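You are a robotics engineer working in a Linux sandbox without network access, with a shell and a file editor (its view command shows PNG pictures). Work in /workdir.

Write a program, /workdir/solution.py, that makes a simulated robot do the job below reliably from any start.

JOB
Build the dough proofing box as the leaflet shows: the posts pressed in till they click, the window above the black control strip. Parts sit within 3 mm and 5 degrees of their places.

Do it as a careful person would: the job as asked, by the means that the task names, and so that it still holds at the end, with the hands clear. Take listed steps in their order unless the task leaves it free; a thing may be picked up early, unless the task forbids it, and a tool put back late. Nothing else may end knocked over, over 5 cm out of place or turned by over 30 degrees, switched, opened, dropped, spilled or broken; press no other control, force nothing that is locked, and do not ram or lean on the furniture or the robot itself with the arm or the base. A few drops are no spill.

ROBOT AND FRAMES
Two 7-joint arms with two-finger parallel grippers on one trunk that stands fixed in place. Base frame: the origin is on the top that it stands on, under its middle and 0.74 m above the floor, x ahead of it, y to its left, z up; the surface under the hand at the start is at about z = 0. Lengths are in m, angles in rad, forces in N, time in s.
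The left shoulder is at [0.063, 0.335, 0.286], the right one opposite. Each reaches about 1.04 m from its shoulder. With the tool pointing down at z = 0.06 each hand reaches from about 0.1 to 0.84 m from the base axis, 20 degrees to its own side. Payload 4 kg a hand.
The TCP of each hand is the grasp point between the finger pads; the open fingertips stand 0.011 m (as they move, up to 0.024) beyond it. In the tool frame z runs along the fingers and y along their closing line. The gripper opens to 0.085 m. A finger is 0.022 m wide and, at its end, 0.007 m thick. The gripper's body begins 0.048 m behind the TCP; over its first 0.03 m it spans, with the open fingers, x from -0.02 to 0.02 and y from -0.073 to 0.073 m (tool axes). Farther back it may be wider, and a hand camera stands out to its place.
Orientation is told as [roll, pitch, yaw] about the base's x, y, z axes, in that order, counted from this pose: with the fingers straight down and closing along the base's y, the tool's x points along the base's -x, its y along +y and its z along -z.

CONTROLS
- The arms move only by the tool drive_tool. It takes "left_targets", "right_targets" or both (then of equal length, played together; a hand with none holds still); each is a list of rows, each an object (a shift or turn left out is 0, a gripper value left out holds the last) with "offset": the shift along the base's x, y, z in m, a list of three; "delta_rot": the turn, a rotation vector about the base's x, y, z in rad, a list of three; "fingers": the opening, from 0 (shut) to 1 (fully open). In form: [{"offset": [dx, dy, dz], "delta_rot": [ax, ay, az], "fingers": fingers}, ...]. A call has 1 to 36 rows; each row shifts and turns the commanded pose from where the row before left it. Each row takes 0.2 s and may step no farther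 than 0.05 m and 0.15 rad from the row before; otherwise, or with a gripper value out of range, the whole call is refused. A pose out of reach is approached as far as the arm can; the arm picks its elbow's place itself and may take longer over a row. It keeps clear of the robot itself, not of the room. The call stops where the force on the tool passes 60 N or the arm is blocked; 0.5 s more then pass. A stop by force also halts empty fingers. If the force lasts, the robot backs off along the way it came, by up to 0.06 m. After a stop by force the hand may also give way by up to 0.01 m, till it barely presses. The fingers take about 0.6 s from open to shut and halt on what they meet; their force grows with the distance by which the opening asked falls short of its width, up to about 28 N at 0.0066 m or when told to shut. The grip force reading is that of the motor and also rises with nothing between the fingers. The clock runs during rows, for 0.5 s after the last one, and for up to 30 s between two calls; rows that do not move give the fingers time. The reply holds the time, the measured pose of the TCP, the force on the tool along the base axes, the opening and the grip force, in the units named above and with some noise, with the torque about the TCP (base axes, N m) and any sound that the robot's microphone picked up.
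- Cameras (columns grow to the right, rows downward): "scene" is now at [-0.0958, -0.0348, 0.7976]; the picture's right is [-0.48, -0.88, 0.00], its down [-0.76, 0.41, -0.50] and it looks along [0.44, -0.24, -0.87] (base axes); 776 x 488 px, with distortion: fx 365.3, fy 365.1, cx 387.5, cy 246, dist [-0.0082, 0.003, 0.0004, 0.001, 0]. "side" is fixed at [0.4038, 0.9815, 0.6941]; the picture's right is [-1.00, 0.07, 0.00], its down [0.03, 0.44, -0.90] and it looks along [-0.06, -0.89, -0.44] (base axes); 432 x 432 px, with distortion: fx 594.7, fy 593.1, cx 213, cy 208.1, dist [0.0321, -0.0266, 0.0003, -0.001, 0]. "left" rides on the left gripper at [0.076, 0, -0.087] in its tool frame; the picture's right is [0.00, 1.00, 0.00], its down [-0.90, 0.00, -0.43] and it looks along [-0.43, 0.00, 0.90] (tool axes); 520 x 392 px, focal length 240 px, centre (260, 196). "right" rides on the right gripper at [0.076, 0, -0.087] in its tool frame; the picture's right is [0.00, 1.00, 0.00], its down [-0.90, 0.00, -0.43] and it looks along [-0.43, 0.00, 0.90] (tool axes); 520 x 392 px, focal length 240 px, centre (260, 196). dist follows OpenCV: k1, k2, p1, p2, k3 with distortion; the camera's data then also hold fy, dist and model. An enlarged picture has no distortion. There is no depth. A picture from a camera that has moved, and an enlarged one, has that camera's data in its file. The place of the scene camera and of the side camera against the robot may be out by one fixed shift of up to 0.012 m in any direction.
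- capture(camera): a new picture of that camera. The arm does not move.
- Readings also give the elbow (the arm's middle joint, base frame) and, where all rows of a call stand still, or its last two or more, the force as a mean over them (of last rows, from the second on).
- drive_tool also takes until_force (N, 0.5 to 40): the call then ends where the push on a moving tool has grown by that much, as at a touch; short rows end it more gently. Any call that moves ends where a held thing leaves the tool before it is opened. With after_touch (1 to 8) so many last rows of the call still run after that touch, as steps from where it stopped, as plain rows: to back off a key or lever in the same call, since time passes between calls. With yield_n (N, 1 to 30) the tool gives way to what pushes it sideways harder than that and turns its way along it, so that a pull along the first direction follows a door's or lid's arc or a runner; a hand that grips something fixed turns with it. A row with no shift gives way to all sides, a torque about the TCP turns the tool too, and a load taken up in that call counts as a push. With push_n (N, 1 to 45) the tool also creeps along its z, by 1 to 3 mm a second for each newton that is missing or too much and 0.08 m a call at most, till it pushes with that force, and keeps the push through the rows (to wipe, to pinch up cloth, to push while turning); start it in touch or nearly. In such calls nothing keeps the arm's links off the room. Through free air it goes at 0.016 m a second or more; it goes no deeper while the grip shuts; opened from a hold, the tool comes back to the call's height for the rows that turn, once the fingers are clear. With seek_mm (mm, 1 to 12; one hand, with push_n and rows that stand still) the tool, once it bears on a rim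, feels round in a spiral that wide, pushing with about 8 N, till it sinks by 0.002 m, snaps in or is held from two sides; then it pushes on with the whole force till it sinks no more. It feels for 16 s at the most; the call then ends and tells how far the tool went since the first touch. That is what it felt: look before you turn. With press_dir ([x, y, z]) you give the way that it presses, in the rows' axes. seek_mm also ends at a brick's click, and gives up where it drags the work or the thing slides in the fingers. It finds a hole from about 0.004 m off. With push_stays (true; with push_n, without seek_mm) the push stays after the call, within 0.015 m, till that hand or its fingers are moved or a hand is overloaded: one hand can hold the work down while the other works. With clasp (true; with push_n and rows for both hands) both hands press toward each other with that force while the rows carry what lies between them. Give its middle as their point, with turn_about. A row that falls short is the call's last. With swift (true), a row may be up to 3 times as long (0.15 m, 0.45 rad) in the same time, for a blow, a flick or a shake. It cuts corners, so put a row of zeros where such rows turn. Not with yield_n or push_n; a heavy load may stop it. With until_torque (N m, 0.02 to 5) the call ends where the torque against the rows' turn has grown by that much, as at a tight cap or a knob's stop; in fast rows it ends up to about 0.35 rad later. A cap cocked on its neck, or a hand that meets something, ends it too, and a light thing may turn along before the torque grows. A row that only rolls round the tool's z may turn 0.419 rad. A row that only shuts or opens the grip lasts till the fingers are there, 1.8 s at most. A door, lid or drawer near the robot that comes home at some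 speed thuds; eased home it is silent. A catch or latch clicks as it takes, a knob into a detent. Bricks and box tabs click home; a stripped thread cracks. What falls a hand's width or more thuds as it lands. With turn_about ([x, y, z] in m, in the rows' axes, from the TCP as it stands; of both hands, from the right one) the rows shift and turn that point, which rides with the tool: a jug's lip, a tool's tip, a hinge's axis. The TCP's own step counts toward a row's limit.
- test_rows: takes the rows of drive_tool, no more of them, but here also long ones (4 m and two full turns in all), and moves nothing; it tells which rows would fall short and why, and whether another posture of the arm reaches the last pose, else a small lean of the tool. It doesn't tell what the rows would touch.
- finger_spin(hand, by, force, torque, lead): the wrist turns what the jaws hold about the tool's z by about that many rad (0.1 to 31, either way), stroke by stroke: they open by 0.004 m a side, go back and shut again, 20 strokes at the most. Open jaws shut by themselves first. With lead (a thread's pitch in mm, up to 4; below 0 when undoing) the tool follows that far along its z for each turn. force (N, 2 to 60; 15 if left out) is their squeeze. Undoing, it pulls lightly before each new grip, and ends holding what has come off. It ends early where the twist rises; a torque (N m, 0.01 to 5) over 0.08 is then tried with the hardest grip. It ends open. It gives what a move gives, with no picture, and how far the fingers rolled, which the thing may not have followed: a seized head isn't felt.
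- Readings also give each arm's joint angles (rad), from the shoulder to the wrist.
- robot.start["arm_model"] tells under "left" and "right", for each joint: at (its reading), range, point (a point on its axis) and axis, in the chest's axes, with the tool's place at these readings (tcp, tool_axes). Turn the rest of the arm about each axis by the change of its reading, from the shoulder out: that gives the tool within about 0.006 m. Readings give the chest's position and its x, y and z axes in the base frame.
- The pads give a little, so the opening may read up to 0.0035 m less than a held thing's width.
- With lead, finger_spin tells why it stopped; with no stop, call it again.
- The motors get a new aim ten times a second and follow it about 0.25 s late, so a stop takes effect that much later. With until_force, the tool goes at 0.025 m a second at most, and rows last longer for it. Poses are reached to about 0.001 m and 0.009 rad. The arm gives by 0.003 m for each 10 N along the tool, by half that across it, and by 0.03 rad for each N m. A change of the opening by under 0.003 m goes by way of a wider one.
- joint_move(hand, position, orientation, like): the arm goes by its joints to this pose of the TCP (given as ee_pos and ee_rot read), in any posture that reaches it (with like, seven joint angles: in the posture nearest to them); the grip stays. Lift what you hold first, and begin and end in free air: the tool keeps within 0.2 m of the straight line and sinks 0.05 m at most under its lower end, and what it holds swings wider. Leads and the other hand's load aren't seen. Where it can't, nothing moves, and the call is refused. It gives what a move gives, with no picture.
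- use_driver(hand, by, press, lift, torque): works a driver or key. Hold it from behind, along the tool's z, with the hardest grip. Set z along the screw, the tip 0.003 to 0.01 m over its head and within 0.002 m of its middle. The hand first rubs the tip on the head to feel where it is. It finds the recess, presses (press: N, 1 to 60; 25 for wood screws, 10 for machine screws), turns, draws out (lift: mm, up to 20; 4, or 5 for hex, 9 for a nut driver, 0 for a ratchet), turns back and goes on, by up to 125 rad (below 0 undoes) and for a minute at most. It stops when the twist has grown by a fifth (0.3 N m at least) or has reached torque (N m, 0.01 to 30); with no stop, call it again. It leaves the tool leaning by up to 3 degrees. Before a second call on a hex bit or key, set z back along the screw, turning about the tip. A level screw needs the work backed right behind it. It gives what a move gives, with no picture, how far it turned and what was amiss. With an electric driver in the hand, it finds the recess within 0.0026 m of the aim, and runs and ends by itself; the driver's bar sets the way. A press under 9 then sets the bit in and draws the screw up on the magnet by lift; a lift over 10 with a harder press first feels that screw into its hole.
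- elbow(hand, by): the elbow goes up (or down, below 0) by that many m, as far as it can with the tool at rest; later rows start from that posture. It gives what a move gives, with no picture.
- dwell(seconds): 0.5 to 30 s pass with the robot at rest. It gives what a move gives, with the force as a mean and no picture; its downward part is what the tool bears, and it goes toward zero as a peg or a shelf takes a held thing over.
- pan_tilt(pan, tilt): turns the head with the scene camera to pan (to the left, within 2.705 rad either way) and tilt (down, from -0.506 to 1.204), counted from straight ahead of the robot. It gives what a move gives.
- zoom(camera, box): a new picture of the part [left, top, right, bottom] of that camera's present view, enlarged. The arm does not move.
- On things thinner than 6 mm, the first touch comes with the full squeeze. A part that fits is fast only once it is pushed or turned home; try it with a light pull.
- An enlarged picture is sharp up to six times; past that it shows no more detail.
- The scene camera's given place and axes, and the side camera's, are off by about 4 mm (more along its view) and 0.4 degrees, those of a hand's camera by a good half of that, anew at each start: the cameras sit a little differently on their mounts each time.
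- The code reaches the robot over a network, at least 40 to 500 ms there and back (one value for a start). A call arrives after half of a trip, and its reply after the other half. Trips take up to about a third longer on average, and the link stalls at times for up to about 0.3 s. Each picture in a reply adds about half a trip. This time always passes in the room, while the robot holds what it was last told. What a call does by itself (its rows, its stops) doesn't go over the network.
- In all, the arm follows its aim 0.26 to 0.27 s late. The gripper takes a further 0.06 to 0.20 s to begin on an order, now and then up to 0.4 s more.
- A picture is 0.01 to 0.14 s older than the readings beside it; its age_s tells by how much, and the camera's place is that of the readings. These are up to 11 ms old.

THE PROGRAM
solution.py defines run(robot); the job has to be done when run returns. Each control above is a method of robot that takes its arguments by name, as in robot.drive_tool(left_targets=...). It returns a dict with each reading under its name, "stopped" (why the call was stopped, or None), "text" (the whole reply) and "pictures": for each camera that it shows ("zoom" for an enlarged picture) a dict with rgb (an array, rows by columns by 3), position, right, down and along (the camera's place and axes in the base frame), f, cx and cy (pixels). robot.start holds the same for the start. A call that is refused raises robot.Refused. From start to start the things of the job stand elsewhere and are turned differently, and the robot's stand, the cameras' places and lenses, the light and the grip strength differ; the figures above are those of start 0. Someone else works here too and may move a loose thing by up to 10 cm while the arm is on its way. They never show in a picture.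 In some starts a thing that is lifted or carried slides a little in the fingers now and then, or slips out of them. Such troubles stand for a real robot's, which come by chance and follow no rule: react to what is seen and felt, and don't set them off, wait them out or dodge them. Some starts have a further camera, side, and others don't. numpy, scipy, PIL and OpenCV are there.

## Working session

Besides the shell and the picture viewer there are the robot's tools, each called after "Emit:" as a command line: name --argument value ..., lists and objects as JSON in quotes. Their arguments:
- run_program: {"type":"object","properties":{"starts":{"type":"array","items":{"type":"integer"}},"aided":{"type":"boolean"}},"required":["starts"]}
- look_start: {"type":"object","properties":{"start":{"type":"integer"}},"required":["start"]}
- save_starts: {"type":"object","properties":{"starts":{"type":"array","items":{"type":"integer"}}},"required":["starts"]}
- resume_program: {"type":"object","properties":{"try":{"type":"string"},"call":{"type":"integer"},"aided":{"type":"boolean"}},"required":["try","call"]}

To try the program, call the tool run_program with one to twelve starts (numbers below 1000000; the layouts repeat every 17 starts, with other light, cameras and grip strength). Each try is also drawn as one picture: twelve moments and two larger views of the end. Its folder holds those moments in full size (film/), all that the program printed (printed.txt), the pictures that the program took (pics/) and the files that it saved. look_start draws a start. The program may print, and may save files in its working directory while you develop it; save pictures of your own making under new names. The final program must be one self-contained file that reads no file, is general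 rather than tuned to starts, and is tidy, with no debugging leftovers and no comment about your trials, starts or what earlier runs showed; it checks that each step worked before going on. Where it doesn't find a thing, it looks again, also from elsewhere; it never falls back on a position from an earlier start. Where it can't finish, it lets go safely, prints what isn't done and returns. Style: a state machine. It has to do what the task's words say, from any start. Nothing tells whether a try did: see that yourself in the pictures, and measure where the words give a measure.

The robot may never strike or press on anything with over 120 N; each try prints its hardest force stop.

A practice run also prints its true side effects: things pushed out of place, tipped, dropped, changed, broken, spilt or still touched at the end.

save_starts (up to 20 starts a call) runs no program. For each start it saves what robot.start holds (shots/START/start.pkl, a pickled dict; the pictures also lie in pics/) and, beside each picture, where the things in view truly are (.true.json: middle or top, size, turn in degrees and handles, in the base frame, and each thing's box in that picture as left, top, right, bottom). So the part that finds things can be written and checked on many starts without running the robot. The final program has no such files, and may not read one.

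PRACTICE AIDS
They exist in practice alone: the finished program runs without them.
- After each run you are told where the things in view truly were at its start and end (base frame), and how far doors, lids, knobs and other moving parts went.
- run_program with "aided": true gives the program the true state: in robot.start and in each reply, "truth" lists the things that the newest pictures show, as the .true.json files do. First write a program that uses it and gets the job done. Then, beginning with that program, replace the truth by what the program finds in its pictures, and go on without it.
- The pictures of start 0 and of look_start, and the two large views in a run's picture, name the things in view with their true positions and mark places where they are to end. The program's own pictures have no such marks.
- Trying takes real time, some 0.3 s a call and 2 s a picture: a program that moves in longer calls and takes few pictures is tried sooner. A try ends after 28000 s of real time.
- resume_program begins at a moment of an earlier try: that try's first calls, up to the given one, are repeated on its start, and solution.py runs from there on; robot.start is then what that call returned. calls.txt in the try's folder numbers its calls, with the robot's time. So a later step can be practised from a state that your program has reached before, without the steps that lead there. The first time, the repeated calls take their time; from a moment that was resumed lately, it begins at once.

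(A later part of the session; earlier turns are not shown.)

```bash
cd /workdir && cat src/5_world.py; cat tmp/inj5.py; cat tmp/sm2.sh
```

```text
# ---------------------------------------------------------------- what is where

STANDS = {"post stand": POST_STAND_SIZE, "panel stand": PANEL_STAND_SIZE}
# As a rule, then at need: how far beyond the stands a hand may go low, and how much of a slid part has to pass freely.
Leeway = namedtuple("Leeway", "lane core")
LEEWAYS = (Leeway(0.15, 1), Leeway(0.18, 0.8), Leeway(0.24, 0.6))


class Eyes:
    """The cameras, with the corrections found for their mounts."""

    def __init__(self, link, arms):
        self.link, self.arms = link, arms
        self.whole = dict(link.readings["pictures"])
        self.mounts = {camera: np.zeros(6) for camera in ("scene", *arms)}
        self.taken_from = {side: arm.pose for side, arm in arms.items()}
        self.calibrated = set()

    def view(self, camera, shot, close=False):
        """The picture with the robot's own body hidden; if what matters is close to a hand, only its gripper."""
        boxes = MAST[:1]
        for side, arm in self.arms.items():
            own = side == camera
            boxes = boxes + arm.links()[:2 if own else None] + arm.gripper()[:-1 if own else None]
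        return View(shot, self.mounts[camera]).hide(self.arms[camera].gripper()[:-1] if close else boxes)

    def look(self, camera, boxes=(), close=False):
        """A new picture, enlarged on the boxes if any are given."""
        if boxes:
            aim = View(self.whole[camera], self.mounts[camera])
            points = np.concatenate([shell(box, 1) for box in boxes])
            if camera in self.arms:
                points = apply(self.taken_from[camera] @ inverse(self.arms[camera].pose), points)
            size = np.array(aim.hidden.shape[::-1])
            pixels = np.clip(aim.project(points), 0, size)
            half = size / 2 * max((np.ptp(pixels, axis=0) / size).max(), 1 / 6)
            if half[0] < 0.45 * size[0]:
                middle = np.clip((pixels.min(0) + pixels.max(0)) / 2, half, size - half)
                box = np.round([*(middle - half), *(middle + half)]).astype(int).tolist()
                return self.view(camera, self.link.call("zoom", camera=camera, box=box)["pictures"]["zoom"], close)
        shot = self.link.call("capture", camera=camera)["pictures"][camera]
        if camera == "scene":
            self.whole[camera] = shot
        return self.view(camera, shot, close)

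    def glances(self):
        """The head's view as it stands, then turned to either side."""
        yield self.view("scene", self.whole["scene"])
        pan, tilt = self.link.readings["head pan, tilt"]
        for turn in (-0.3, 0.3, 0):
            self.link.call("pan_tilt", pan=pan + turn, tilt=tilt)
            yield self.look("scene")


class World:
    """Where the table, the base, the stands and the parts are, and how to find them in a view."""

    def __init__(self, arms):
        self.arms = arms
        self.parts = parts_in_order()
        self.where = {}
        self.leaflets = []
        self.leeway = LEEWAYS[0]

    def pose(self, part):
        return (self.arms[part.holder].pose if part.holder in self.arms else self.where[part.holder]) @ part.offset

    def on(self, holder):
        return [part for part in self.parts if part.holder == holder]

    def boxes(self, thing, pad=0.0):
        """The boxes of a thing that has been found and of the parts on it."""
        size = {"base": BASE_SIZE, **STANDS}.get(thing)
        return ([block(self.where[thing], size, pad)] if size else []) + self.part_boxes(self.on(thing), pad)

    def part_boxes(self, parts, pad=0.0):
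        return [block(self.pose(part), part.kind.size, pad) for part in parts
                if part.holder in self.where or part.holder in self.arms]

    def solids(self, skip=None):
        """The things on the table but for one part, closely boxed."""
        sizes = [("base", (*BASE_SIZE[:2], BASE_TOP)), ("post stand", POST_STAND_SIZE),
                 ("panel stand", (*PANEL_STAND_SIZE[:2], SLOT_FLOOR)), ("panel stand", RIBS_SIZE)]
        return [block(self.where[thing], size) for thing, size in sizes] + [
            box for part in self.parts if part is not skip and part.holder in self.where
            for box in solid(part.kind, self.pose(part))]

    def room(self):
        """The walls, the leaflets and the robot's mast."""
        table = self.where["table"]
        walls = [Box(table @ frame(0.5, 1), np.array([0.5, 3, 3])), Box(table @ frame(0, -0.5), np.array([3, 0.5, 3]))]
        return walls + MAST + self.leaflet_boxes()

    def leaflet_boxes(self):
        return [Box(leaflet_board(pose) @ frame(0, LEAFLET_LENGTH / 2, -0.08),
                    np.array([LEAFLET_WIDTH / 2, LEAFLET_LENGTH / 2, 0.08])) for pose in self.leaflets]

    def unknown(self):
        """The box in which anything may stand: beyond the stands, or all over the table till they are found."""
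        known = all(stand in self.where for stand in STANDS)
        edge_y = max(self.where[stand][1, 3] for stand in STANDS) + self.leeway.lane if known else -2
        return Box(frame(0, edge_y + 2), np.array([2, 2, 0.18 if known else 0.28]))

    def loose(self):
        """All that lies on the table, roughly boxed. Once its posts stand, the base counts as a closed box."""
        closed = [block(self.where["base"], (*BASE_SIZE[:2], POST_TOP))] if self.posts_stand() else []
        return [box for thing in self.where for box in self.boxes(thing)] + closed + [self.unknown()]

    def posts_stand(self):
        return all(part.holder == "base" for part in self.parts if part.kind is POST)

    def on_table(self, points):
        """Whether the points lie well within the table's front edge."""
        return apply(inverse(self.where["table"]), points)[..., 0] > 0.02 - TABLE_DEPTH

    def table_places(self, step, yaws):
        places = grid(np.arange(0.02 - TABLE_DEPTH, -0.02, step), np.arange(0.03, 1.6, step), 0, yaws)
        places[:, :3] = apply(self.where["table"], places[:, :3])
        return places

    def find_room(self, view):
        """Finds the table's corner between the two walls, and the leaflets that stand on it."""
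        corners = grid(np.arange(0.55, 0.9, 0.02), np.arange(-1.5, -0.35, 0.02), 0, spread(0.12, 7))
        self.where["table"], score = search(view, table_cues, corners, 0.02, 0.04)
        places = self.table_places(0.012, spread(0.4, 9) - np.pi / 2)
        places = places[places[:, 0] > self.where["table"][0, 3] - 0.4]
        self.leaflets = []
        for _ in range(2):
            pose, leaflet_score = search(view, leaflet_cues, places, 0.012, 0.1)
            if leaflet_score > 0.45:
                self.leaflets.append(pose)
                places = places[np.linalg.norm(places[:, :2] - pose[:2, 3], axis=1) > LEAFLET_WIDTH]
        return score > 0.2

    def looks(self, thing):
        """A thing's cues, the steps in place and in turn to search it by, and its edge model."""
        parts = self.on(thing)
        if thing == "base":
            posts = [moved(lambda eye: post_edges(eye, BASE_TOP - SOCKET_FLOOR), part.offset)
                     for part in parts if part.kind is POST]
            return corner_cues if self.posts_stand() else base_cues, 0.008, 0.1, joined(base_edges, *posts)
        if thing == "post stand":
            return post_stand_cues([part.offset[0, 3] for part in parts]), 0.008, 0.1, top_edges(POST_STAND_SIZE, LIGHT)
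        if thing == "panel stand":
            white = [(part.offset[1, 3], part.kind.size[0]) for part in parts if part.name != "window"]
            return panel_stand_cues(white), 0.008, 0.1, top_edges((*PANEL_STAND_SIZE[:2], SLOT_FLOOR), LIGHT)
        kind = parts[0].kind
        return *{PAN: (pan_cues, 0.007, 0.2), RACK: (rack_cues, 0.007, 0.1), LID: (lid_cues, 0.01, 0.12)}[kind], kind.edges

    def find(self, thing, view, reach=None):
        """Searches the view for a thing: within reach of where it was, or all over the table."""
        cues, step, turn, _ = self.looks(thing)
        last = self.where.get(thing)
        if reach:
            offsets = np.arange(-reach, reach + step, step)
            yaws = np.arange(-1, 1, turn / np.pi * 2) * np.pi / 2 if reach > 0.05 else spread(3 * turn, 7)
            places = station(last)[:4] + grid(offsets, offsets, 0, yaws)
        else:
            heading = -np.pi / 2 if last is None else station(last)[3]
            places = self.table_places(step, heading + np.arange(-np.pi / 2, np.pi / 2, turn))
        ignored = self.part_boxes([part for part in self.parts if part.holder in self.arms], 0.003)
        if not reach and (thing in self.where or thing not in STANDS):
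            ignored += [box for other in self.where if other not in (thing, "table") for box in self.boxes(other)]
        pose, score = search(view.without(ignored), cues, places, step, turn)
        found = score > (0.35 if reach else 0.55)
        if found:
            self.where[thing] = pose
            if thing == "base":
                self.face_strip(view)
        return found

    def face_strip(self, view):
        """Turns the base's frame round if the view shows the black strip on the other side."""
        places = station(self.where["base"])[:4] + grid(0, 0, 0, (0, np.pi))
        scores = match(view, strip_cues(), {LIGHT: view.layer(LIGHT, 0)}, places, 0)
        if scores[1] > max(scores[0], 0.3) and not self.on("base"):
            self.where["base"] = frame(*places[1])
        return scores.max() > 0.3

    def screens(self, thing):
        """The boxes that may screen a thing's own edges."""
        ribs = [block(self.where[thing] @ frame(y=slot), RIB_SIZE) for slot in PANEL_SLOTS if thing == "panel stand"]
        own = [part for part in self.on("base") if part.kind is POST and thing == "base"]
        others = [part for part in self.parts if part.name != thing and part not in own]
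        return ribs + self.part_boxes(own, -0.002) + self.part_boxes(others, 0.002)

    def measure(self, thing, view, doubt=0.01):
        """Fits a thing's edges in the view, starting from where it is thought to be, give or take the doubt."""
        last = self.where[thing]
        result = fit([view], self.looks(thing)[3], lambda v, _: last @ frame(*v),
                     (doubt, doubt, 0.001 if view.calibrated else 0.005, 6 * doubt),
                     (0.008, 0.005, 0.003, 0.002)[view.calibrated:], self.screens(thing))
        return result._replace(pose=result.pose @ frame(z=-result.values[2]))

    def track(self, thing, view):
        """Brings a thing's pose up to date from a close view, wherever in it the thing is now."""
        last = self.where[thing]
        fits = [self.measure(thing, view)]
        for reach in (0.025, 0.15):
            if self.find(thing, view, reach):
                fits.append(self.measure(thing, view))
                self.where[thing] = last
            sound = [result for result in fits
                     if result.support > 0.7 and result.weakest > 0.3 and result.count >= (80 if thing == "base" else 15)]
            if any(result.support > 0.8 for result in sound):
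                break
        if sound:
            self.where[thing] = max(sound, key=lambda result: result.support * result.count).pose
        return bool(sound)

    def note_shove(self, views):
        """Brings the base's pose up to date if wide views show that it has been shoved."""
        last = self.where["base"]
        if any(self.track("base", view) for view in views) and np.less(gap(last, self.where["base"]), (0.003, 0.025)).all():
            self.where["base"] = last

    def track_held(self, part, view):
        """Brings up to date how a part sits in the fingers. Tells whether the view shows it there at all."""
        hand, last = self.arms[part.holder].pose, self.pose(part)
        spin = 0.05 if part.kind is LID else 0.005

        def fits(starts, prior, reaches):
            return [fit([view], part.kind.edges, lambda v, _: start @ frame(*v) @ part.offset, prior, reaches)
                    for start in starts]

        prior = (0.003, 0.0003, 0.003, spin, 0.04, 0.005) if part.astray else (0.001, 0.0003, 0.002, spin, 0.005, 0.005)
        rises = np.arange(0.02 if part.astray else 0.004, -0.03, -0.004)
        slid = max(fits(frame(z=rises) @ hand, prior, (0.003, 0.0015, 0.0008)),
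                   key=lambda result: result.support + 0.1 * result.weakest - 6 * gap(result.pose, last)[0])
        if slid.support > 0.68 and slid.weakest > 0.25:
            part.offset = inverse(hand) @ slid.pose
            return True
        shifts = frame(z=spread(0.012, 5)) if part.kind is POST else frame(spread(0.06, 13))
        askew = max(fits(hand @ np.concatenate([shifts, frame(pitch=spread(0.5 if part.kind is POST else 1, 21))]),
                         (0.005, 0.001, 0.005, 2 * spin, 0.1, 0.02), (0.008, 0.004, 0.0015, 0.0008)),
                    key=lambda result: result.count * result.support * result.weakest)
        if askew.support > max(0.7, slid.support) + 0.05 and askew.weakest > 0.5 and askew.count > slid.count:
            part.offset, part.grip = inverse(hand) @ askew.pose, inverse(askew.pose) @ hand
            return True
        return slid.weakest > 0.2

    def slip_of(self, part, view):
        """How far a held panel that faces the camera is from where it is thought to be: along, up and turned."""
        kind, pose = part.kind, self.pose(part)
        pivot, foot = frame(*part.grip[:3, 3]), inverse(kind.centre)
        slips = grid(spread(0.025, 11), 0, spread(0.03, 13) - 0.005, 0, spread(0.7, 29))
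        poses = pose @ pivot @ frame(*slips.T) @ inverse(pivot)
        merit = likeness([Sketch(view, self.solids(part), kind.shape)], kind.shape, poses, 0.004)
        best = max((fit([view], kind.edges, lambda v, _: start @ frame(*v) @ foot,
                        (0.004, 0.01, 0.004, 0.01, 0.04, 0.01), (0.006, 0.003, 0.0015))
                    for start in distinct(poses @ kind.centre, merit, slips * [1, 1, 1, 1, 0.08], 0.008, 6)),
                   key=lambda result: result.count)
        sound = best.support > 0.72 and best.count > 80
        return station(inverse(pose @ kind.centre) @ best.pose @ kind.centre)[::2] if sound else None

    def fit_loose(self, part, views, pose, reaches):
        """Fits a part's edges in the views, free in all six ways, starting from this pose."""
        kind = part.kind
        return fit(views, loose_post_edges if kind is POST else kind.edges,
                   lambda v, _: pose @ kind.centre @ frame(*v) @ inverse(kind.centre),
                   (0.005, 0.005, 0.005, 0.1, 0.1, 0.1), reaches, self.solids(part))

    def plausible(self, part, poses):
        """Which of the poses a part may have come to rest in: over the table, not on a leaflet or where another one is."""
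        kind = part.kind
        centres = (poses @ kind.centre)[:, :3, 3]
        good = apply(poses, shell(block(np.eye(4), kind.size), 1))[..., 2].min(1) > (-0.03 if kind is LID else -0.006)
        good &= kind.slender | (tilt(poses) < 1.3)
        for pictured in self.leaflet_boxes():
            good &= distance(pictured, centres) > 0.025
        for other in self.parts:
            if other is not part and (other.kind is kind or {kind, other.kind} == {*PANELS}):
                good &= distance(block(self.pose(other), other.kind.size), centres) > 0.008
        return good

    def spot(self, part, views):
        """Searches the views for a part in any pose. Gives the likeliest poses, best first."""
        kind, last = part.kind, self.pose(part)
        sketches = [Sketch(view, self.solids(part), kind.shape) for view in views]
        poses = hunches(sketches, kind.shape)
        poses = poses[self.plausible(part, poses)]
        poses = distinct(poses, likeness(sketches, kind.shape, poses, 0.004), (poses @ kind.centre)[:, :3, 3], 0.008, 8)
        sunk = [raised(last, height - last[2, 3]) for height in (SLOT_FLOOR, part.seats[0][2, 3])]
        fits = [self.fit_loose(part, views, pose, (0.006, 0.003, 0.0015)) for pose in (*poses, *sunk)]
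        poses, support = (np.array([getattr(result, name) for result in fits]) for name in ("pose", "support"))
        beds = [TABLE_TOP, *self.solids(part), *self.leaflet_boxes()]
        room = room_left(beds, beads(solid(kind, np.eye(4)), 0.012), poses)
        resting = (room < 0.008) & (room > -0.002 - min(kind.entry - part.seats[0][2, 3], 0.018))
        merit = likeness(sketches, kind.shape, poses, 0.002) * support * resting * self.plausible(part, poses)
        good = merit > max(0.08, 0.6 * merit.max())
        return distinct(poses[good], merit[good], (poses[good] @ kind.centre)[:, :3, 3], 0.02, 3)

    def confirm(self, part, views, pose):
        """Fits a part in enlarged views, and notes its pose if they bear it out."""
        kind = part.kind
        if kind is POST:
            pose = self.fit_loose(part, views, pose, (0.004, 0.002)).pose
            ends = [groove_contrast(views, end) for end in (pose, pose @ kind.upended)]
            if min(ends) >= 0.25 * max(ends):
                return False
            pose = pose if ends[0] > ends[1] else pose @ kind.upended
        result = self.fit_loose(part, views, pose, (0.004, 0.002, 0.001))
        good = result.support > 0.6 and result.count > 100
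        if good:
            self.set_loose(part, result.pose)
        return good

    def set_loose(self, part, pose):
        """Notes that a part lies by itself in this pose."""
        flat = part.kind.laid_flat(pose)
        shift, turn = gap(pose @ part.kind.centre, flat @ part.kind.centre)
        level = shift < 0.0025 and turn < 0.05
        self.where[part.name] = flat if level else pose
        part.holder, part.offset, part.astray = part.name, np.eye(4), part.kind.slender or not level

    def note_slot(self, part):
        """Notes it if a loose post or panel has fallen back into a slot of its stand, where it is taken as at first."""
        kind = part.kind
        stand, slots, free = (("post stand", grid(POST_SLOTS, 0, SLOT_FLOOR), 0.005) if kind is POST else
                              ("panel stand", grid(0, PANEL_SLOTS, SLOT_FLOOR), 0.04))
        for pose, slot in itertools.product(inverse(self.where[stand]) @ self.pose(part) @ kind.flips, slots):
            miss = pose[:3, 3] - slot
            if kind.slender and tilt(pose) < 0.15 and np.less(np.abs(miss), (free, 0.005, 0.004)).all():
                del self.where[part.name]
                part.holder, part.offset, part.astray = stand, frame(*slot) @ frame(miss[0] * (kind in PANELS)), False

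    def free_seats(self, part):
        """The poses in the base's frame in which the part may end."""
        taken = [other.offset for other in self.on("base") if other.kind is part.kind and other is not part]
        return np.array([seat @ frame(yaw=turn) for seat in part.seats for turn in part.kind.turns
                         if all(gap(seat, other)[0] > 0.02 for other in taken)])

    def seat_under(self, part):
        """The free seat on which a loose part sits, or None."""
        poses = inverse(self.where["base"]) @ self.pose(part) @ part.kind.flips
        poses[:, 2, 3] = np.maximum(poses[:, 2, 3], part.seats[0][2, 3])
        seats = [seat for seat in self.free_seats(part) for pose in poses if np.less(gap(seat, pose), (0.003, 0.07)).all()]
        return seats[0] if seats else None


LIMIT = 950
DROPS = None
@hook(Link, "call")
def _(old, self, control, **a):
    global DROPS, RNG, OFF, WEAK
    if DROPS is None:
        RNG = np.random.default_rng(int(np.asarray(self.robot.start["pictures"]["scene"]["rgb"]).sum()) % 99991 if self.robot.start.get("pictures") else 1)
        order = list(RNG.permutation(["post 1", "post 2", "post 3", "post 4"]))
        DROPS = [order[0], RNG.choice(["back panel", "side panel 1", "side panel 2", "window", "pan", "rack", "lid"])]
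        OFF = {order[1]: RNG.uniform(0.002, 0.005) * np.array([np.cos(t := RNG.uniform(0, 6.28)), np.sin(t)])}
        WEAK = order[2]
        if any(t["name"] == "proofer base" and np.allclose(t["centre"][:2], (0.292, -0.201), atol=0.002) for t in self.robot.start["truth"]): DROPS, OFF, WEAK = [], {}, None
        print("PLAN", DROPS, OFF, WEAK)
    b = D.b
    if control == "drive_tool" and D.state == "seat" and b.part.name == WEAK and "until_force" in a:
        a["until_force"] = 3.0
    if control == "drive_tool" and D.state == "carry" and b.part.name in DROPS and b.arm.side + "_targets" in a:
        key = b.arm.side + "_targets"; rows = a[key]
        if len(rows) > 6:
            DROPS.remove(b.part.name); k = int(1 + RNG.uniform() ** 1.5 * (len(rows) - 2))
            print("INJECT", b.part.name, k, "of", len(rows))
            rows = [dict(r) for r in rows[:k + 4]]; rows[k]["fingers"] = min(1.0, b.part.kind.width / 0.085 + 0.35)
            old(self, control, **{key: rows + [{}] * (len(rows) < 36)})
            r = old(self, control, **{key: [{"fingers": 0.0}]}); r["stopped"] = "injected"
            return r
    return old(self, control, **a)

def _off(b, name):
    if name == "align" and b.part.name in OFF:
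        b.nudge = OFF.pop(b.part.name); print("INJECT aim", b.nudge * 1e3)
BEFORE = [_off]

TOURS = [1]
def _tours(b, name):
    if name == "choose" and TOURS and DROPS:
        TOURS.pop()
        for side in (-1, 1):
            point = np.array([RNG.uniform(-0.08, 0.02), side * RNG.uniform(0.05, 0.2), 0.03]); h = RNG.uniform(0.28, 0.35)
            arm = b.planner.viewer(point, h); D.state = "tour"
            try:
                n = len(b.look_around(arm, point, h)); at = fmt(arm.pose); b.park(arm)
                print("INJECT tour", point, arm.side, n, "views, from", at)
            except Trouble as t: print("Trouble: TOUR", point, t)
BEFORE.append(_tours)
@hook(Arm, "back_out")
def _(old, self, *a):
    n = len(self.ways); old(self, *a); print("    #%d back_out" % D.n, self.side, n - len(self.ways), fmt(self.pose))
#!/bin/bash
# sm2.sh run-prefix: one compact story per try
for d in /workdir/runs/$1*; do echo "== $(basename $d)"; python3 - $d/log.txt <<'P'
import sys,re
out=[];astray=False
for l in open(sys.argv[1]):
    l=l.strip(); m=re.match(r'#(\d+) t=\d+ real=\d+ (\w+) (.*)',l)
    if m:
        n,s,p=m.groups()
        if s=='LOST': out.append('\n LOST %s#%s'%(p,n)); astray=True
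        elif s in('RETRY',): out.append('r')
        elif s in('RECOVER','SET_DOWN','HAND_OVER','LET_LIE','LET_GO','TIP_UP','CATCH','SEARCH','INSPECT','LOCATE','GIVE_UP'): out.append(s[:7].lower()+n)
    elif l.startswith('INJECT'): out.append('inj')
    elif 'confirm' in l:
        m=re.search(r'confirm (\w)\w+ (\S+) \((\S+) (\S+) (\S+).*tilt (\d+) *(?:TRUE-EST\((\S+) (\S+) (\S+))?',l); g=m.groups()
        out.append('[%s %.2f %.2f %.3f%s]'%(g[0],*map(float,g[2:5]),' e%.0f'%sum(float(x)**2 for x in g[6:9])**.5 if g[6] else ''))
    elif l.startswith('plan') and astray:
        w=l.split(); out.append('%s-%s%.0f'%(w[1][:4],w[2][0],float(w[4])))
    elif l.startswith('placed') and astray: out.append('PLACED'); astray=False
    elif l.startswith('Trouble') and 'left the f' not in l: out.append('{%s}'%' '.join(l.split()[2:7]))
    elif l.startswith(('Not done','Traceback')): out.append('\n '+l)
s=' '.join(out); s=re.sub(r'(?: r)+(?= )',lambda m:' r%d'%(len(m.group())//2),s); print(s[:1500])
P
done
```

```bash
cd /workdir && cp solution.py /tmp/solution_048.py && cp -r src /tmp/src_048 && grep -c "hook" solution.py
```

```text
0
```

Emit:
run_program --starts '[1029,1030,1031,1032,1033,1034,1035,1036,1037,1038,1039,1040]'

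```text
start 1029: the program ran to its end; ended at 684 s after 376 calls; force stops 0; side effects: none; picture: runs/048_start1029/film.png
truly, at the start (base frame, m): proofer base middle [0.382, -0.241, 0.02], turned -88.0 degrees; water pan middle [0.411, -0.71, 0.008], turned -6.0 degrees; slatted rack middle [0.491, -0.558, 0.015], turned 2.0 degrees; proofer lid middle [0.219, -0.542, 0.019], turned 1.0 degrees; clear window panel middle [0.245, 0.082, 0.065], turned -89.0 degrees; short side panel middle [0.287, 0.082, 0.065], turned -89.0 degrees; short side panel middle [0.329, 0.083, 0.065], turned -89.0 degrees; long back panel middle [0.371, 0.083, 0.065], turned -89.0 degrees; corner post middle [0.475, 0.186, 0.076], turned -93.0 degrees; corner post middle [0.471, 0.131, 0.076], turned -93.0 degrees; corner post middle [0.468, 0.076, 0.076], turned -93.0 degrees; corner post middle [0.465, 0.021, 0.076], turned -93.0 degrees; leaflet middle [0.631, -0.203, 0.133], turned -90.0 degrees; panel stand middle [0.308, 0.082, 0.015], turned -89.0 degrees; post stand middle [0.47, 0.103, 0.013], turned -93.0 degrees
truly, at the end (base frame, m): proofer base middle [0.381, -0.241, 0.02], turned -88.0 degrees; water pan middle [0.382, -0.242, 0.042], turned 92.0 degrees; slatted rack middle [0.381, -0.24, 0.049], turned 92.0 degrees; proofer lid middle [0.383, -0.239, 0.16], turned 92.0 degrees; clear window panel middle [0.311, -0.244, 0.091], turned -88.0 degrees; short side panel middle [0.378, -0.145, 0.091], turned -178.0 degrees; short side panel middle [0.383, -0.335, 0.091], turned -178.0 degrees; long back panel middle [0.451, -0.239, 0.091], turned -88.0 degrees; corner post middle [0.309, -0.148, 0.082], turned -179.0 degrees; corner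 post middle [0.449, -0.144, 0.082], turned -179.0 degrees; corner post middle [0.314, -0.338, 0.082], turned -178.0 degrees; corner post middle [0.454, -0.334, 0.082], turned -178.0 degrees; mill foot middle [0.349, 0.68, 0.075], turned -90.0 degrees; grind spacer middle [0.269, 0.505, 0.005], turned -90.0 degrees; cone burr middle [0.269, 0.43, 0.012], turned -90.0 degrees; bearing bush middle [0.359, 0.485, 0.016], turned -90.0 degrees
Trouble: the rack has left the fingers
The proofing box is built.

start 1030: the program ran to its end; ended at 803 s after 400 calls; force stops 0; side effects: none; picture: runs/048_start1030/film.png
truly, at the start (base frame, m): proofer base middle [0.341, -0.348, 0.02], turned 16.0 degrees; water pan middle [0.336, -0.829, 0.008], turned 162.0 degrees; slatted rack middle [0.567, -0.703, 0.015], turned -1.0 degrees; proofer lid middle [0.162, -0.643, 0.019], turned 158.0 degrees; clear window panel middle [0.179, -0.062, 0.065], turned -103.0 degrees; short side panel middle [0.219, -0.071, 0.065], turned -103.0 degrees; short side panel middle [0.26, -0.081, 0.065], turned -103.0 degrees; long back panel middle [0.301, -0.09, 0.065], turned -103.0 degrees; corner post middle [0.412, 0.029, 0.076], turned -74.0 degrees; corner post middle [0.427, -0.024, 0.076], turned -74.0 degrees; corner post middle [0.442, -0.077, 0.076], turned -74.0 degrees; corner post middle [0.457, -0.13, 0.076], turned -74.0 degrees; leaflet middle [0.612, -0.216, 0.133], turned -89.0 degrees; post stand middle [0.434, -0.051, 0.013], turned -74.0 degrees; crank knob middle [0.469, 0.15, 0.021], turned 90.0 degrees; spindle middle [0.479, 0.245, 0.085], turned -90.0 degrees
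truly, at the end (base frame, m): proofer base middle [0.34, -0.348, 0.02], turned 15.0 degrees; water pan middle [0.339, -0.347, 0.042], turned -164.0 degrees; slatted rack middle [0.34, -0.348, 0.049], turned 15.0 degrees; proofer lid middle [0.34, -0.348, 0.16], turned -165.0 degrees; clear window panel middle [0.358, -0.415, 0.091], turned -165.0 degrees; short side panel middle [0.249, -0.372, 0.091], turned 105.0 degrees; short side panel middle [0.432, -0.322, 0.091], turned 105.0 degrees; long back panel middle [0.321, -0.28, 0.091], turned -165.0 degrees; corner post middle [0.23, -0.305, 0.082], turned -75.0 degrees; corner post middle [0.267, -0.44, 0.082], turned -165.0 degrees; corner post middle [0.45, -0.39, 0.082], turned -165.0 degrees; corner post middle [0.413, -0.255, 0.082], turned -165.0 degrees; mill foot middle [0.349, 0.58, 0.075], turned -90.0 degrees
Trouble: the rack has left the fingers
The proofing box is built.

start 1031: the program ran to its end; ended at 841 s after 353 calls; force stops 0; side effects: none; picture: runs/048_start1031/film.png
truly, at the start (base frame, m): proofer base middle [0.277, -0.245, 0.02], turned -152.0 degrees; water pan middle [0.264, -0.709, 0.008], turned 34.0 degrees; slatted rack middle [0.571, -0.625, 0.015], turned -111.0 degrees; proofer lid middle [0.217, -0.505, 0.019], turned -178.0 degrees; clear window panel middle [0.258, 0.096, 0.065], turned -121.0 degrees; short side panel middle [0.294, 0.075, 0.065], turned -121.0 degrees; short side panel middle [0.33, 0.053, 0.065], turned -121.0 degrees; long back panel middle [0.366, 0.032, 0.065], turned -121.0 degrees; corner post middle [0.484, 0.106, 0.076], turned -86.0 degrees; corner post middle [0.488, 0.051, 0.076], turned -86.0 degrees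; corner post middle [0.492, -0.004, 0.076], turned -86.0 degrees; corner post middle [0.496, -0.058, 0.076], turned -86.0 degrees; panel stand middle [0.312, 0.064, 0.015], turned -121.0 degrees; post stand middle [0.49, 0.024, 0.013], turned -86.0 degrees; leaflet middle [0.653, -0.219, 0.133], turned -90.0 degrees; crank knob middle [0.469, 0.25, 0.021], turned 90.0 degrees
truly, at the end (base frame, m): proofer base middle [0.277, -0.245, 0.02], turned -152.0 degrees; water pan middle [0.276, -0.245, 0.042], turned -152.0 degrees; slatted rack middle [0.277, -0.246, 0.049], turned 28.0 degrees; proofer lid middle [0.278, -0.245, 0.16], turned -152.0 degrees; clear window panel middle [0.245, -0.183, 0.091], turned -152.0 degrees; short side panel middle [0.193, -0.289, 0.091], turned -62.0 degrees; short side panel middle [0.361, -0.2, 0.091], turned 118.0 degrees; long back panel middle [0.309, -0.307, 0.091], turned -152.0 degrees; corner post middle [0.226, -0.351, 0.082], turned -62.0 degrees; corner post middle [0.16, -0.228, 0.082], turned 28.0 degrees; corner post middle [0.394, -0.262, 0.082], turned -152.0 degrees; corner post middle [0.328, -0.139, 0.082], turned -152.0 degrees; mill foot middle [0.349, 0.68, 0.075], turned -90.0 degrees; grind spacer middle [0.269, 0.505, 0.005], turned -90.0 degrees; cone burr middle [0.269, 0.43, 0.012], turned -90.0 degrees; bearing bush middle [0.359, 0.485, 0.016], turned -90.0 degrees
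The proofing box is built.

start 1032: the program ran to its end; ended at 662 s after 350 calls; force stops 0; side effects: none; picture: runs/048_start1032/film.png
truly, at the start (base frame, m): proofer base middle [0.231, -0.518, 0.02], turned 142.0 degrees; water pan middle [0.312, -1.044, 0.008], turned -88.0 degrees; slatted rack middle [0.557, -0.856, 0.015], turned -78.0 degrees; proofer lid middle [0.24, -0.823, 0.019], turned -161.0 degrees; clear window panel middle [0.21, -0.216, 0.065], turned -107.0 degrees; short side panel middle [0.25, -0.228, 0.065], turned -107.0 degrees; short side panel middle [0.29, -0.241, 0.065], turned -107.0 degrees; long back panel middle [0.331, -0.253, 0.065], turned -107.0 degrees; corner post middle [0.461, -0.198, 0.076], turned -89.0 degrees; corner post middle [0.461, -0.253, 0.076], turned -89.0 degrees; corner post middle [0.462, -0.308, 0.076], turned -89.0 degrees; corner post middle [0.463, -0.363, 0.076], turned -89.0 degrees; spindle middle [0.479, 0.045, 0.085], turned -90.0 degrees; crank knob middle [0.469, -0.05, 0.021], turned 90.0 degrees; leaflet middle [0.632, -0.531, 0.133], turned -94.0 degrees; spindle stand middle [0.479, 0.045, 0.013], turned 90.0 degrees
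truly, at the end (base frame, m): proofer base middle [0.231, -0.518, 0.02], turned 141.0 degrees; water pan middle [0.231, -0.517, 0.042], turned 141.0 degrees; slatted rack middle [0.232, -0.518, 0.049], turned 142.0 degrees; proofer lid middle [0.232, -0.519, 0.16], turned 141.0 degrees; clear window panel middle [0.276, -0.463, 0.091], turned 141.0 degrees; short side panel middle [0.158, -0.458, 0.091], turned 51.0 degrees; short side panel middle [0.306, -0.577, 0.091], turned 51.0 degrees; long back panel middle [0.188, -0.572, 0.091], turned 141.0 degrees; corner post middle [0.201, -0.404, 0.082], turned -39.0 degrees; corner post middle [0.114, -0.513, 0.082], turned 141.0 degrees; corner post middle [0.262, -0.632, 0.082], turned 141.0 degrees; corner post middle [0.349, -0.522, 0.082], turned -39.0 degrees; copper hopper middle [0.304, 0.75, 0.023], turned -90.0 degrees; flour pan middle [0.304, 0.595, 0.013], turned -90.0 degrees
The proofing box is built.

start 1033: the program ran to its end; ended at 712 s after 378 calls; force stops 0; side effects: none; picture: runs/048_start1033/film.png
truly, at the start (base frame, m): proofer base middle [0.41, -0.054, 0.02], turned 176.0 degrees; water pan middle [0.179, -0.542, 0.008], turned 115.0 degrees; slatted rack middle [0.567, -0.409, 0.015], turned -92.0 degrees; proofer lid middle [0.287, -0.32, 0.019], turned -164.0 degrees; clear window panel middle [0.192, 0.223, 0.065], turned -96.0 degrees; short side panel middle [0.234, 0.219, 0.065], turned -96.0 degrees; short side panel middle [0.276, 0.215, 0.065], turned -96.0 degrees; long back panel middle [0.317, 0.21, 0.065], turned -96.0 degrees; corner post middle [0.438, 0.324, 0.076], turned -95.0 degrees; corner post middle [0.433, 0.27, 0.076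], turned -95.0 degrees; corner post middle [0.428, 0.215, 0.076], turned -95.0 degrees; corner post middle [0.423, 0.16, 0.076], turned -95.0 degrees; post stand middle [0.431, 0.242, 0.013], turned -95.0 degrees; leaflet middle [0.647, -0.059, 0.133], turned -90.0 degrees; crank knob middle [0.469, 0.45, 0.021], turned 90.0 degrees; panel stand middle [0.255, 0.217, 0.015], turned -96.0 degrees
truly, at the end (base frame, m): proofer base middle [0.41, -0.054, 0.02], turned 176.0 degrees; water pan middle [0.41, -0.053, 0.042], turned 176.0 degrees; slatted rack middle [0.41, -0.054, 0.049], turned -4.0 degrees; proofer lid middle [0.412, -0.053, 0.16], turned 176.0 degrees; clear window panel middle [0.416, 0.016, 0.091], turned 176.0 degrees; short side panel middle [0.505, -0.061, 0.091], turned -94.0 degrees; short side panel middle [0.315, -0.047, 0.091], turned -94.0 degrees; long back panel middle [0.405, -0.124, 0.091], turned -4.0 degrees; corner post middle [0.311, -0.116, 0.082], turned 86.0 degrees; corner post middle [0.51, 0.009, 0.082], turned -4.0 degrees; corner post middle [0.321, 0.023, 0.082], turned -94.0 degrees; corner post middle [0.5, -0.13, 0.082], turned 176.0 degrees; cone burr middle [0.269, 0.63, 0.012], turned -90.0 degrees; grind spacer middle [0.269, 0.705, 0.005], turned -90.0 degrees; ring burr middle [0.279, 0.54, 0.01], turned -90.0 degrees; bearing bush middle [0.359, 0.685, 0.016], turned -90.0 degrees
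The proofing box is built.

start 1034: the program ran to its end; ended at 736 s after 343 calls; force stops 0; side effects: none; picture: runs/048_start1034/film.png
truly, at the start (base frame, m): proofer base middle [0.235, 0.097, 0.02], turned 123.0 degrees; water pan middle [0.349, -0.356, 0.008], turned -12.0 degrees; slatted rack middle [0.457, -0.229, 0.015], turned 9.0 degrees; proofer lid middle [0.117, -0.166, 0.019], turned 174.0 degrees; clear window panel middle [0.209, 0.404, 0.065], turned -80.0 degrees; short side panel middle [0.25, 0.411, 0.065], turned -80.0 degrees; short side panel middle [0.291, 0.418, 0.065], turned -80.0 degrees; long back panel middle [0.333, 0.426, 0.065], turned -80.0 degrees; corner post middle [0.443, 0.52, 0.076], turned -100.0 degrees; corner post middle [0.433, 0.466, 0.076], turned -100.0 degrees; corner post middle [0.424, 0.412, 0.076], turned -100.0 degrees; corner post middle [0.414, 0.358, 0.076], turned -100.0 degrees; spindle middle [0.429, 0.695, 0.085], turned -90.0 degrees; leaflet middle [0.57, 0.077, 0.133], turned -99.0 degrees; crank knob middle [0.419, 0.6, 0.021], turned 90.0 degrees; spindle stand middle [0.429, 0.695, 0.013], turned 90.0 degrees
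truly, at the end (base frame, m): proofer base middle [0.234, 0.097, 0.02], turned 122.0 degrees; water pan middle [0.235, 0.097, 0.042], turned 122.0 degrees; slatted rack middle [0.235, 0.098, 0.049], turned 122.0 degrees; proofer lid middle [0.234, 0.098, 0.16], turned 122.0 degrees; clear window panel middle [0.294, 0.134, 0.091], turned -58.0 degrees; short side panel middle [0.184, 0.178, 0.091], turned -148.0 degrees; short side panel middle [0.285, 0.016, 0.091], turned -148.0 degrees; long back panel middle [0.175, 0.06, 0.091], turned 122.0 degrees; corner post middle [0.125, 0.14, 0.082], turned 122.0 degrees; corner post middle [0.243, 0.215, 0.082], turned 122.0 degrees; corner post middle [0.344, 0.054, 0.082], turned 123.0 degrees; corner post middle [0.226, -0.021, 0.082], turned 122.0 degrees; feed worm middle [0.229, 0.61, 0.016], turned -90.0 degrees; ring burr middle [0.229, 0.69, 0.01], turned -90.0 degrees; cone burr middle [0.219, 0.78, 0.012], turned -90.0 degrees; thumb nut middle [0.319, 0.69, 0.009], turned 90.0 degrees
The proofing box is built.

start 1035: the program ran to its end; ended at 644 s after 338 calls; force stops 0; side effects: none; picture: runs/048_start1035/film.png
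truly, at the start (base frame, m): proofer base middle [0.347, -0.11, 0.02], turned -72.0 degrees; water pan middle [0.322, -0.561, 0.008], turned 47.0 degrees; slatted rack middle [0.584, -0.502, 0.015], turned 5.0 degrees; proofer lid middle [0.26, -0.392, 0.019], turned -4.0 degrees; clear window panel middle [0.269, 0.129, 0.065], turned -59.0 degrees; short side panel middle [0.304, 0.151, 0.065], turned -59.0 degrees; short side panel middle [0.34, 0.173, 0.065], turned -59.0 degrees; long back panel middle [0.376, 0.194, 0.065], turned -59.0 degrees; corner post middle [0.496, 0.251, 0.076], turned -97.0 degrees; corner post middle [0.49, 0.196, 0.076], turned -97.0 degrees; corner post middle [0.483, 0.142, 0.076], turned -97.0 degrees; corner post middle [0.477, 0.087, 0.076], turned -97.0 degrees; leaflet middle [0.638, -0.18, 0.133], turned -87.0 degrees; post stand middle [0.486, 0.169, 0.013], turned -97.0 degrees; panel stand middle [0.322, 0.162, 0.015], turned -59.0 degrees; crank knob middle [0.469, 0.35, 0.021], turned 90.0 degrees
truly, at the end (base frame, m): proofer base middle [0.347, -0.111, 0.02], turned -72.0 degrees; water pan middle [0.348, -0.111, 0.042], turned -72.0 degrees; slatted rack middle [0.347, -0.11, 0.049], turned 108.0 degrees; proofer lid middle [0.348, -0.111, 0.16], turned 108.0 degrees; clear window panel middle [0.281, -0.132, 0.091], turned -72.0 degrees; short side panel middle [0.377, -0.201, 0.091], turned 18.0 degrees; short side panel middle [0.318, -0.02, 0.091], turned 18.0 degrees; long back panel middle [0.414, -0.088, 0.091], turned -72.0 degrees; corner post middle [0.384, 0.001, 0.082], turned -72.0 degrees; corner post middle [0.251, -0.042, 0.082], turned -72.0 degrees; corner post middle [0.31, -0.223,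 0.082], turned -162.0 degrees; corner post middle [0.443, -0.179, 0.082], turned -162.0 degrees; grind spacer middle [0.269, 0.605, 0.005], turned -90.0 degrees; cone burr middle [0.269, 0.53, 0.012], turned -90.0 degrees; bearing bush middle [0.359, 0.585, 0.016], turned -90.0 degrees; mill foot middle [0.349, 0.78, 0.075], turned -90.0 degrees
The proofing box is built.

start 1036: the program ran to its end; ended at 663 s after 338 calls; force stops 0; side effects: none; picture: runs/048_start1036/film.png
truly, at the start (base frame, m): proofer base middle [0.292, -0.201, 0.02], turned 106.0 degrees; water pan middle [0.462, -0.436, 0.008], turned -138.0 degrees; slatted rack middle [0.502, -0.622, 0.015], turned -124.0 degrees; proofer lid middle [0.231, -0.515, 0.019], turned 150.0 degrees; clear window panel middle [0.169, 0.063, 0.065], turned -88.0 degrees; short side panel middle [0.211, 0.064, 0.065], turned -88.0 degrees; short side panel middle [0.253, 0.066, 0.065], turned -88.0 degrees; long back panel middle [0.295, 0.067, 0.065], turned -88.0 degrees; corner post middle [0.42, 0.162, 0.076], turned -83.0 degrees; corner post middle [0.426, 0.108, 0.076], turned -83.0 degrees; corner post middle [0.432, 0.053, 0.076], turned -83.0 degrees; corner post middle [0.439, -0.002, 0.076], turned -83.0 degrees; leaflet middle [0.635, -0.143, 0.133], turned -95.0 degrees; post stand middle [0.429, 0.08, 0.013], turned -83.0 degrees; crank knob middle [0.469, 0.25, 0.021], turned 90.0 degrees
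truly, at the end (base frame, m): proofer base middle [0.292, -0.201, 0.02], turned 106.0 degrees; water pan middle [0.292, -0.202, 0.042], turned -74.0 degrees; slatted rack middle [0.292, -0.2, 0.049], turned 106.0 degrees; proofer lid middle [0.292, -0.2, 0.16], turned -74.0 degrees; clear window panel middle [0.359, -0.182, 0.091], turned -74.0 degrees; short side panel middle [0.317, -0.292, 0.091], turned -164.0 degrees; short side panel middle [0.266, -0.11, 0.091], turned 16.0 degrees; long back panel middle [0.224, -0.219, 0.091], turned -74.0 degrees; corner post middle [0.251, -0.311, 0.082], turned -74.0 degrees; corner post middle [0.199, -0.129, 0.082], turned -164.0 degrees; corner post middle [0.334, -0.09, 0.082], turned -164.0 degrees; corner post middle [0.386, -0.273, 0.082], turned -165.0 degrees; mill foot middle [0.349, 0.68, 0.075], turned -90.0 degrees; grind spacer middle [0.269, 0.505, 0.005], turned -90.0 degrees; cone burr middle [0.269, 0.43, 0.012], turned -90.0 degrees; bearing bush middle [0.359, 0.485, 0.016], turned -90.0 degrees
The proofing box is built.

start 1037: the program ran to its end; ended at 647 s after 341 calls; force stops 0; side effects: none; picture: runs/048_start1037/film.png
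truly, at the start (base frame, m): proofer base middle [0.264, -0.252, 0.02], turned 158.0 degrees; water pan middle [0.336, -0.731, 0.008], turned -141.0 degrees; slatted rack middle [0.499, -0.672, 0.015], turned 120.0 degrees; proofer lid middle [0.206, -0.543, 0.019], turned 170.0 degrees; clear window panel middle [0.209, 0.02, 0.065], turned -108.0 degrees; short side panel middle [0.249, 0.006, 0.065], turned -108.0 degrees; short side panel middle [0.289, -0.007, 0.065], turned -108.0 degrees; long back panel middle [0.329, -0.02, 0.065], turned -108.0 degrees; corner post middle [0.461, 0.189, 0.076], turned -103.0 degrees; corner post middle [0.448, 0.135, 0.076], turned -103.0 degrees; corner post middle [0.436, 0.081, 0.076], turned -103.0 degrees; corner post middle [0.423, 0.028, 0.076], turned -103.0 degrees; leaflet middle [0.607, -0.253, 0.133], turned -95.0 degrees; post stand middle [0.442, 0.108, 0.013], turned -103.0 degrees; panel stand middle [0.269, 0.0, 0.015], turned -108.0 degrees; crank knob middle [0.469, 0.25, 0.021], turned 90.0 degrees
truly, at the end (base frame, m): proofer base middle [0.264, -0.252, 0.02], turned 158.0 degrees; water pan middle [0.264, -0.252, 0.042], turned 158.0 degrees; slatted rack middle [0.264, -0.253, 0.049], turned 158.0 degrees; proofer lid middle [0.265, -0.251, 0.16], turned 158.0 degrees; clear window panel middle [0.29, -0.187, 0.091], turned -22.0 degrees; short side panel middle [0.176, -0.217, 0.091], turned 68.0 degrees; short side panel middle [0.352, -0.288, 0.091], turned -112.0 degrees; long back panel middle [0.238, -0.317, 0.091], turned 158.0 degrees; corner post middle [0.15, -0.281, 0.082], turned 68.0 degrees; corner post middle [0.202, -0.151, 0.082], turned -112.0 degrees; corner post middle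 [0.378, -0.222, 0.082], turned 158.0 degrees; corner post middle [0.326, -0.352, 0.082], turned 158.0 degrees; mill foot middle [0.349, 0.68, 0.075], turned -90.0 degrees; grind spacer middle [0.269, 0.505, 0.005], turned -90.0 degrees; cone burr middle [0.269, 0.43, 0.012], turned -90.0 degrees; bearing bush middle [0.359, 0.485, 0.016], turned -90.0 degrees
The proofing box is built.

start 1038: the program ran to its end; ended at 631 s after 331 calls; force stops 0; side effects: none; picture: runs/048_start1038/film.png
truly, at the start (base frame, m): proofer base middle [0.314, -0.047, 0.02], turned 127.0 degrees; water pan middle [0.313, -0.541, 0.008], turned -102.0 degrees; slatted rack middle [0.553, -0.348, 0.015], turned -136.0 degrees; proofer lid middle [0.27, -0.321, 0.019], turned 7.0 degrees; clear window panel middle [0.205, 0.246, 0.065], turned -90.0 degrees; short side panel middle [0.247, 0.246, 0.065], turned -90.0 degrees; short side panel middle [0.289, 0.246, 0.065], turned -90.0 degrees; long back panel middle [0.331, 0.245, 0.065], turned -90.0 degrees; corner post middle [0.428, 0.32, 0.076], turned -75.0 degrees; corner post middle [0.442, 0.267, 0.076], turned -75.0 degrees; corner post middle [0.456, 0.213, 0.076], turned -75.0 degrees; corner post middle [0.471, 0.16, 0.076], turned -75.0 degrees; post stand middle [0.449, 0.24, 0.013], turned -75.0 degrees; leaflet middle [0.644, -0.007, 0.133], turned -92.0 degrees; crank knob middle [0.469, 0.45, 0.021], turned 90.0 degrees; spindle middle [0.479, 0.545, 0.085], turned -90.0 degrees
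truly, at the end (base frame, m): proofer base middle [0.314, -0.047, 0.02], turned 127.0 degrees; water pan middle [0.315, -0.047, 0.042], turned -53.0 degrees; slatted rack middle [0.314, -0.046, 0.049], turned -53.0 degrees; proofer lid middle [0.313, -0.047, 0.16], turned 127.0 degrees; clear window panel middle [0.371, -0.006, 0.091], turned -53.0 degrees; short side panel middle [0.256, 0.029, 0.091], turned -143.0 degrees; short side panel middle [0.37, -0.123, 0.091], turned -143.0 degrees; long back panel middle [0.257, -0.089, 0.091], turned -53.0 degrees; corner post middle [0.201, -0.013, 0.082], turned -53.0 degrees; corner post middle [0.315, -0.165, 0.082], turned -53.0 degrees; corner post middle [0.313, 0.071, 0.082], turned -53.0 degrees; corner post middle [0.427, -0.081, 0.082], turned -143.0 degrees; cone burr middle [0.269, 0.63, 0.012], turned -90.0 degrees; grind spacer middle [0.269, 0.705, 0.005], turned -90.0 degrees; ring burr middle [0.279, 0.54, 0.01], turned -90.0 degrees; bearing bush middle [0.359, 0.685, 0.016], turned -90.0 degrees
The proofing box is built.

start 1039: the program ran to its end; ended at 775 s after 349 calls; force stops 0; side effects: none; picture: runs/048_start1039/film.png
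truly, at the start (base frame, m): proofer base middle [0.276, 0.222, 0.02], turned -179.0 degrees; water pan middle [0.3, -0.319, 0.008], turned -3.0 degrees; slatted rack middle [0.459, -0.149, 0.015], turned -171.0 degrees; proofer lid middle [0.216, -0.081, 0.019], turned -137.0 degrees; clear window panel middle [0.275, 0.416, 0.065], turned -81.0 degrees; short side panel middle [0.316, 0.422, 0.065], turned -81.0 degrees; short side panel middle [0.358, 0.428, 0.065], turned -81.0 degrees; long back panel middle [0.399, 0.434, 0.065], turned -81.0 degrees; corner post middle [0.495, 0.488, 0.076], turned -89.0 degrees; corner post middle [0.497, 0.433, 0.076], turned -89.0 degrees; corner post middle [0.498, 0.378, 0.076], turned -89.0 degrees; corner post middle [0.499, 0.323, 0.076], turned -89.0 degrees; panel stand middle [0.337, 0.425, 0.015], turned -81.0 degrees; post stand middle [0.497, 0.406, 0.013], turned -89.0 degrees; crank knob middle [0.469, 0.65, 0.021], turned 90.0 degrees; spindle cap middle [0.369, 0.67, 0.009], turned 90.0 degrees
truly, at the end (base frame, m): proofer base middle [0.276, 0.222, 0.02], turned -178.0 degrees; slatted rack middle [0.275, 0.222, 0.049], turned -178.0 degrees; proofer lid middle [0.276, 0.22, 0.16], turned -178.0 degrees; clear window panel middle [0.273, 0.291, 0.091], turned -178.0 degrees; short side panel middle [0.181, 0.219, 0.091], turned 92.0 degrees; short side panel middle [0.371, 0.225, 0.091], turned 92.0 degrees; long back panel middle [0.278, 0.151, 0.091], turned -178.0 degrees; corner post middle [0.179, 0.289, 0.082], turned 1.0 degrees; corner post middle [0.183, 0.149, 0.082], turned 92.0 degrees; corner post middle [0.373, 0.155, 0.082], turned -178.0 degrees; corner post middle [0.368, 0.295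, 0.082], turned 2.0 degrees; feed worm middle [0.279, 0.66, 0.016], turned -90.0 degrees; spindle cap middle [0.369, 0.67, 0.009], turned 90.0 degrees; thumb nut middle [0.369, 0.74, 0.009], turned 90.0 degrees; spindle middle [0.479, 0.745, 0.085], turned -90.0 degrees
The proofing box is built.

start 1040: the program ran to its end; ended at 646 s after 350 calls; force stops 0; side effects: none; picture: runs/048_start1040/film.png
truly, at the start (base frame, m): proofer base middle [0.313, 0.024, 0.02], turned 8.0 degrees; water pan middle [0.317, -0.481, 0.008], turned 78.0 degrees; slatted rack middle [0.568, -0.347, 0.015], turned 171.0 degrees; proofer lid middle [0.29, -0.262, 0.019], turned 33.0 degrees; clear window panel middle [0.277, 0.265, 0.065], turned -73.0 degrees; short side panel middle [0.317, 0.277, 0.065], turned -73.0 degrees; short side panel middle [0.358, 0.289, 0.065], turned -73.0 degrees; long back panel middle [0.398, 0.301, 0.065], turned -73.0 degrees; corner post middle [0.491, 0.387, 0.076], turned -92.0 degrees; corner post middle [0.489, 0.332, 0.076], turned -92.0 degrees; corner post middle [0.488, 0.277, 0.076], turned -92.0 degrees; corner post middle [0.486, 0.222, 0.076], turned -92.0 degrees; spindle middle [0.479, 0.545, 0.085], turned -90.0 degrees; crank knob middle [0.469, 0.45, 0.021], turned 90.0 degrees; leaflet middle [0.628, -0.034, 0.133], turned -92.0 degrees; post stand middle [0.488, 0.305, 0.013], turned -92.0 degrees
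truly, at the end (base frame, m): proofer base middle [0.313, 0.025, 0.02], turned 8.0 degrees; water pan middle [0.313, 0.024, 0.042], turned -171.0 degrees; slatted rack middle [0.314, 0.025, 0.049], turned -172.0 degrees; proofer lid middle [0.315, 0.023, 0.16], turned 8.0 degrees; clear window panel middle [0.324, -0.044, 0.091], turned -172.0 degrees; short side panel middle [0.407, 0.04, 0.091], turned -81.0 degrees; short side panel middle [0.22, 0.012, 0.091], turned -82.0 degrees; long back panel middle [0.304, 0.095, 0.091], turned 8.0 degrees; corner post middle [0.397, 0.108, 0.082], turned -171.0 degrees; corner post middle [0.417, -0.031, 0.082], turned 98.0 degrees; corner post middle [0.209, 0.08, 0.082], turned -82.0 degrees; corner post middle [0.23, -0.059, 0.082], turned -81.0 degrees; cone burr middle [0.269, 0.63, 0.012], turned -90.0 degrees; ring burr middle [0.279, 0.54, 0.01], turned -90.0 degrees; bearing bush middle [0.359, 0.685, 0.016], turned -90.0 degrees; thumb nut middle [0.369, 0.61, 0.009], turned 90.0 degrees
The proofing box is built.
```

```bash
cd /workdir; ls runs/048_start1039 runs/048_start1039/film; ls runs/048_start1039/pics | tail -8; cat runs/048_start1039/printed.txt; grep -n -i "lid" src/3_things.py
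```

```text
runs/048_start1039:
calls.txt
film
film.png
pics
printed.txt
solution.py

runs/048_start1039/film:
00_0s.png
01_20s.png
02_73s.png
03_104s.png
04_129s.png
05_185s.png
06_233s.png
07_337s.png
08_421s.png
09_524s.png
10_732s.png
11_775s.png
373_left.json
373_left.png
382_left.json
382_left.png
384_left.json
384_left.png
393_zoom.json
393_zoom.png
The proofing box is built.
14:LID_SIZE = (0.223, 0.173, 0.038)
15:LID_PLUG, LID_TOP = 0.008, 0.0108
80:def lid_cues(margin):
81:    around = grid(both(0.035), both(0.035), LID_TOP)
82:    knob = grid(both(0.005), both(0.005), LID_SIZE[2] - 0.004)
83:    return [Cue(COOL, 0.35, *outline(LID_SIZE[0] / 2, LID_SIZE[1] / 2, LID_TOP, margin)),
190:def lid_edges(eye):
191:    high = np.array([LID_SIZE[0] / 2, LID_SIZE[1] / 2, LID_TOP])
192:    return silhouette((-high[0], -high[1], LID_PLUG), high, eye, BLUE, 0.004)
307:LID = Kind(LID_SIZE, lid_edges, plate_shape(LID_SIZE, LID_TOP), 0.040, 0.029, 0.064, 12, 2, (0,), 0.2, POST_TOP, 0.004, 5)
309:LID_SEAT = POST_TOP - LID_PLUG
324:def solid(kind, pose):
326:    sizes = [(*LID_SIZE[:2], LID_TOP), (LID.width, LID.width, LID_SIZE[2])] if kind is LID else [kind.size]
347:            loose("lid", LID, LID_SEAT)]
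```

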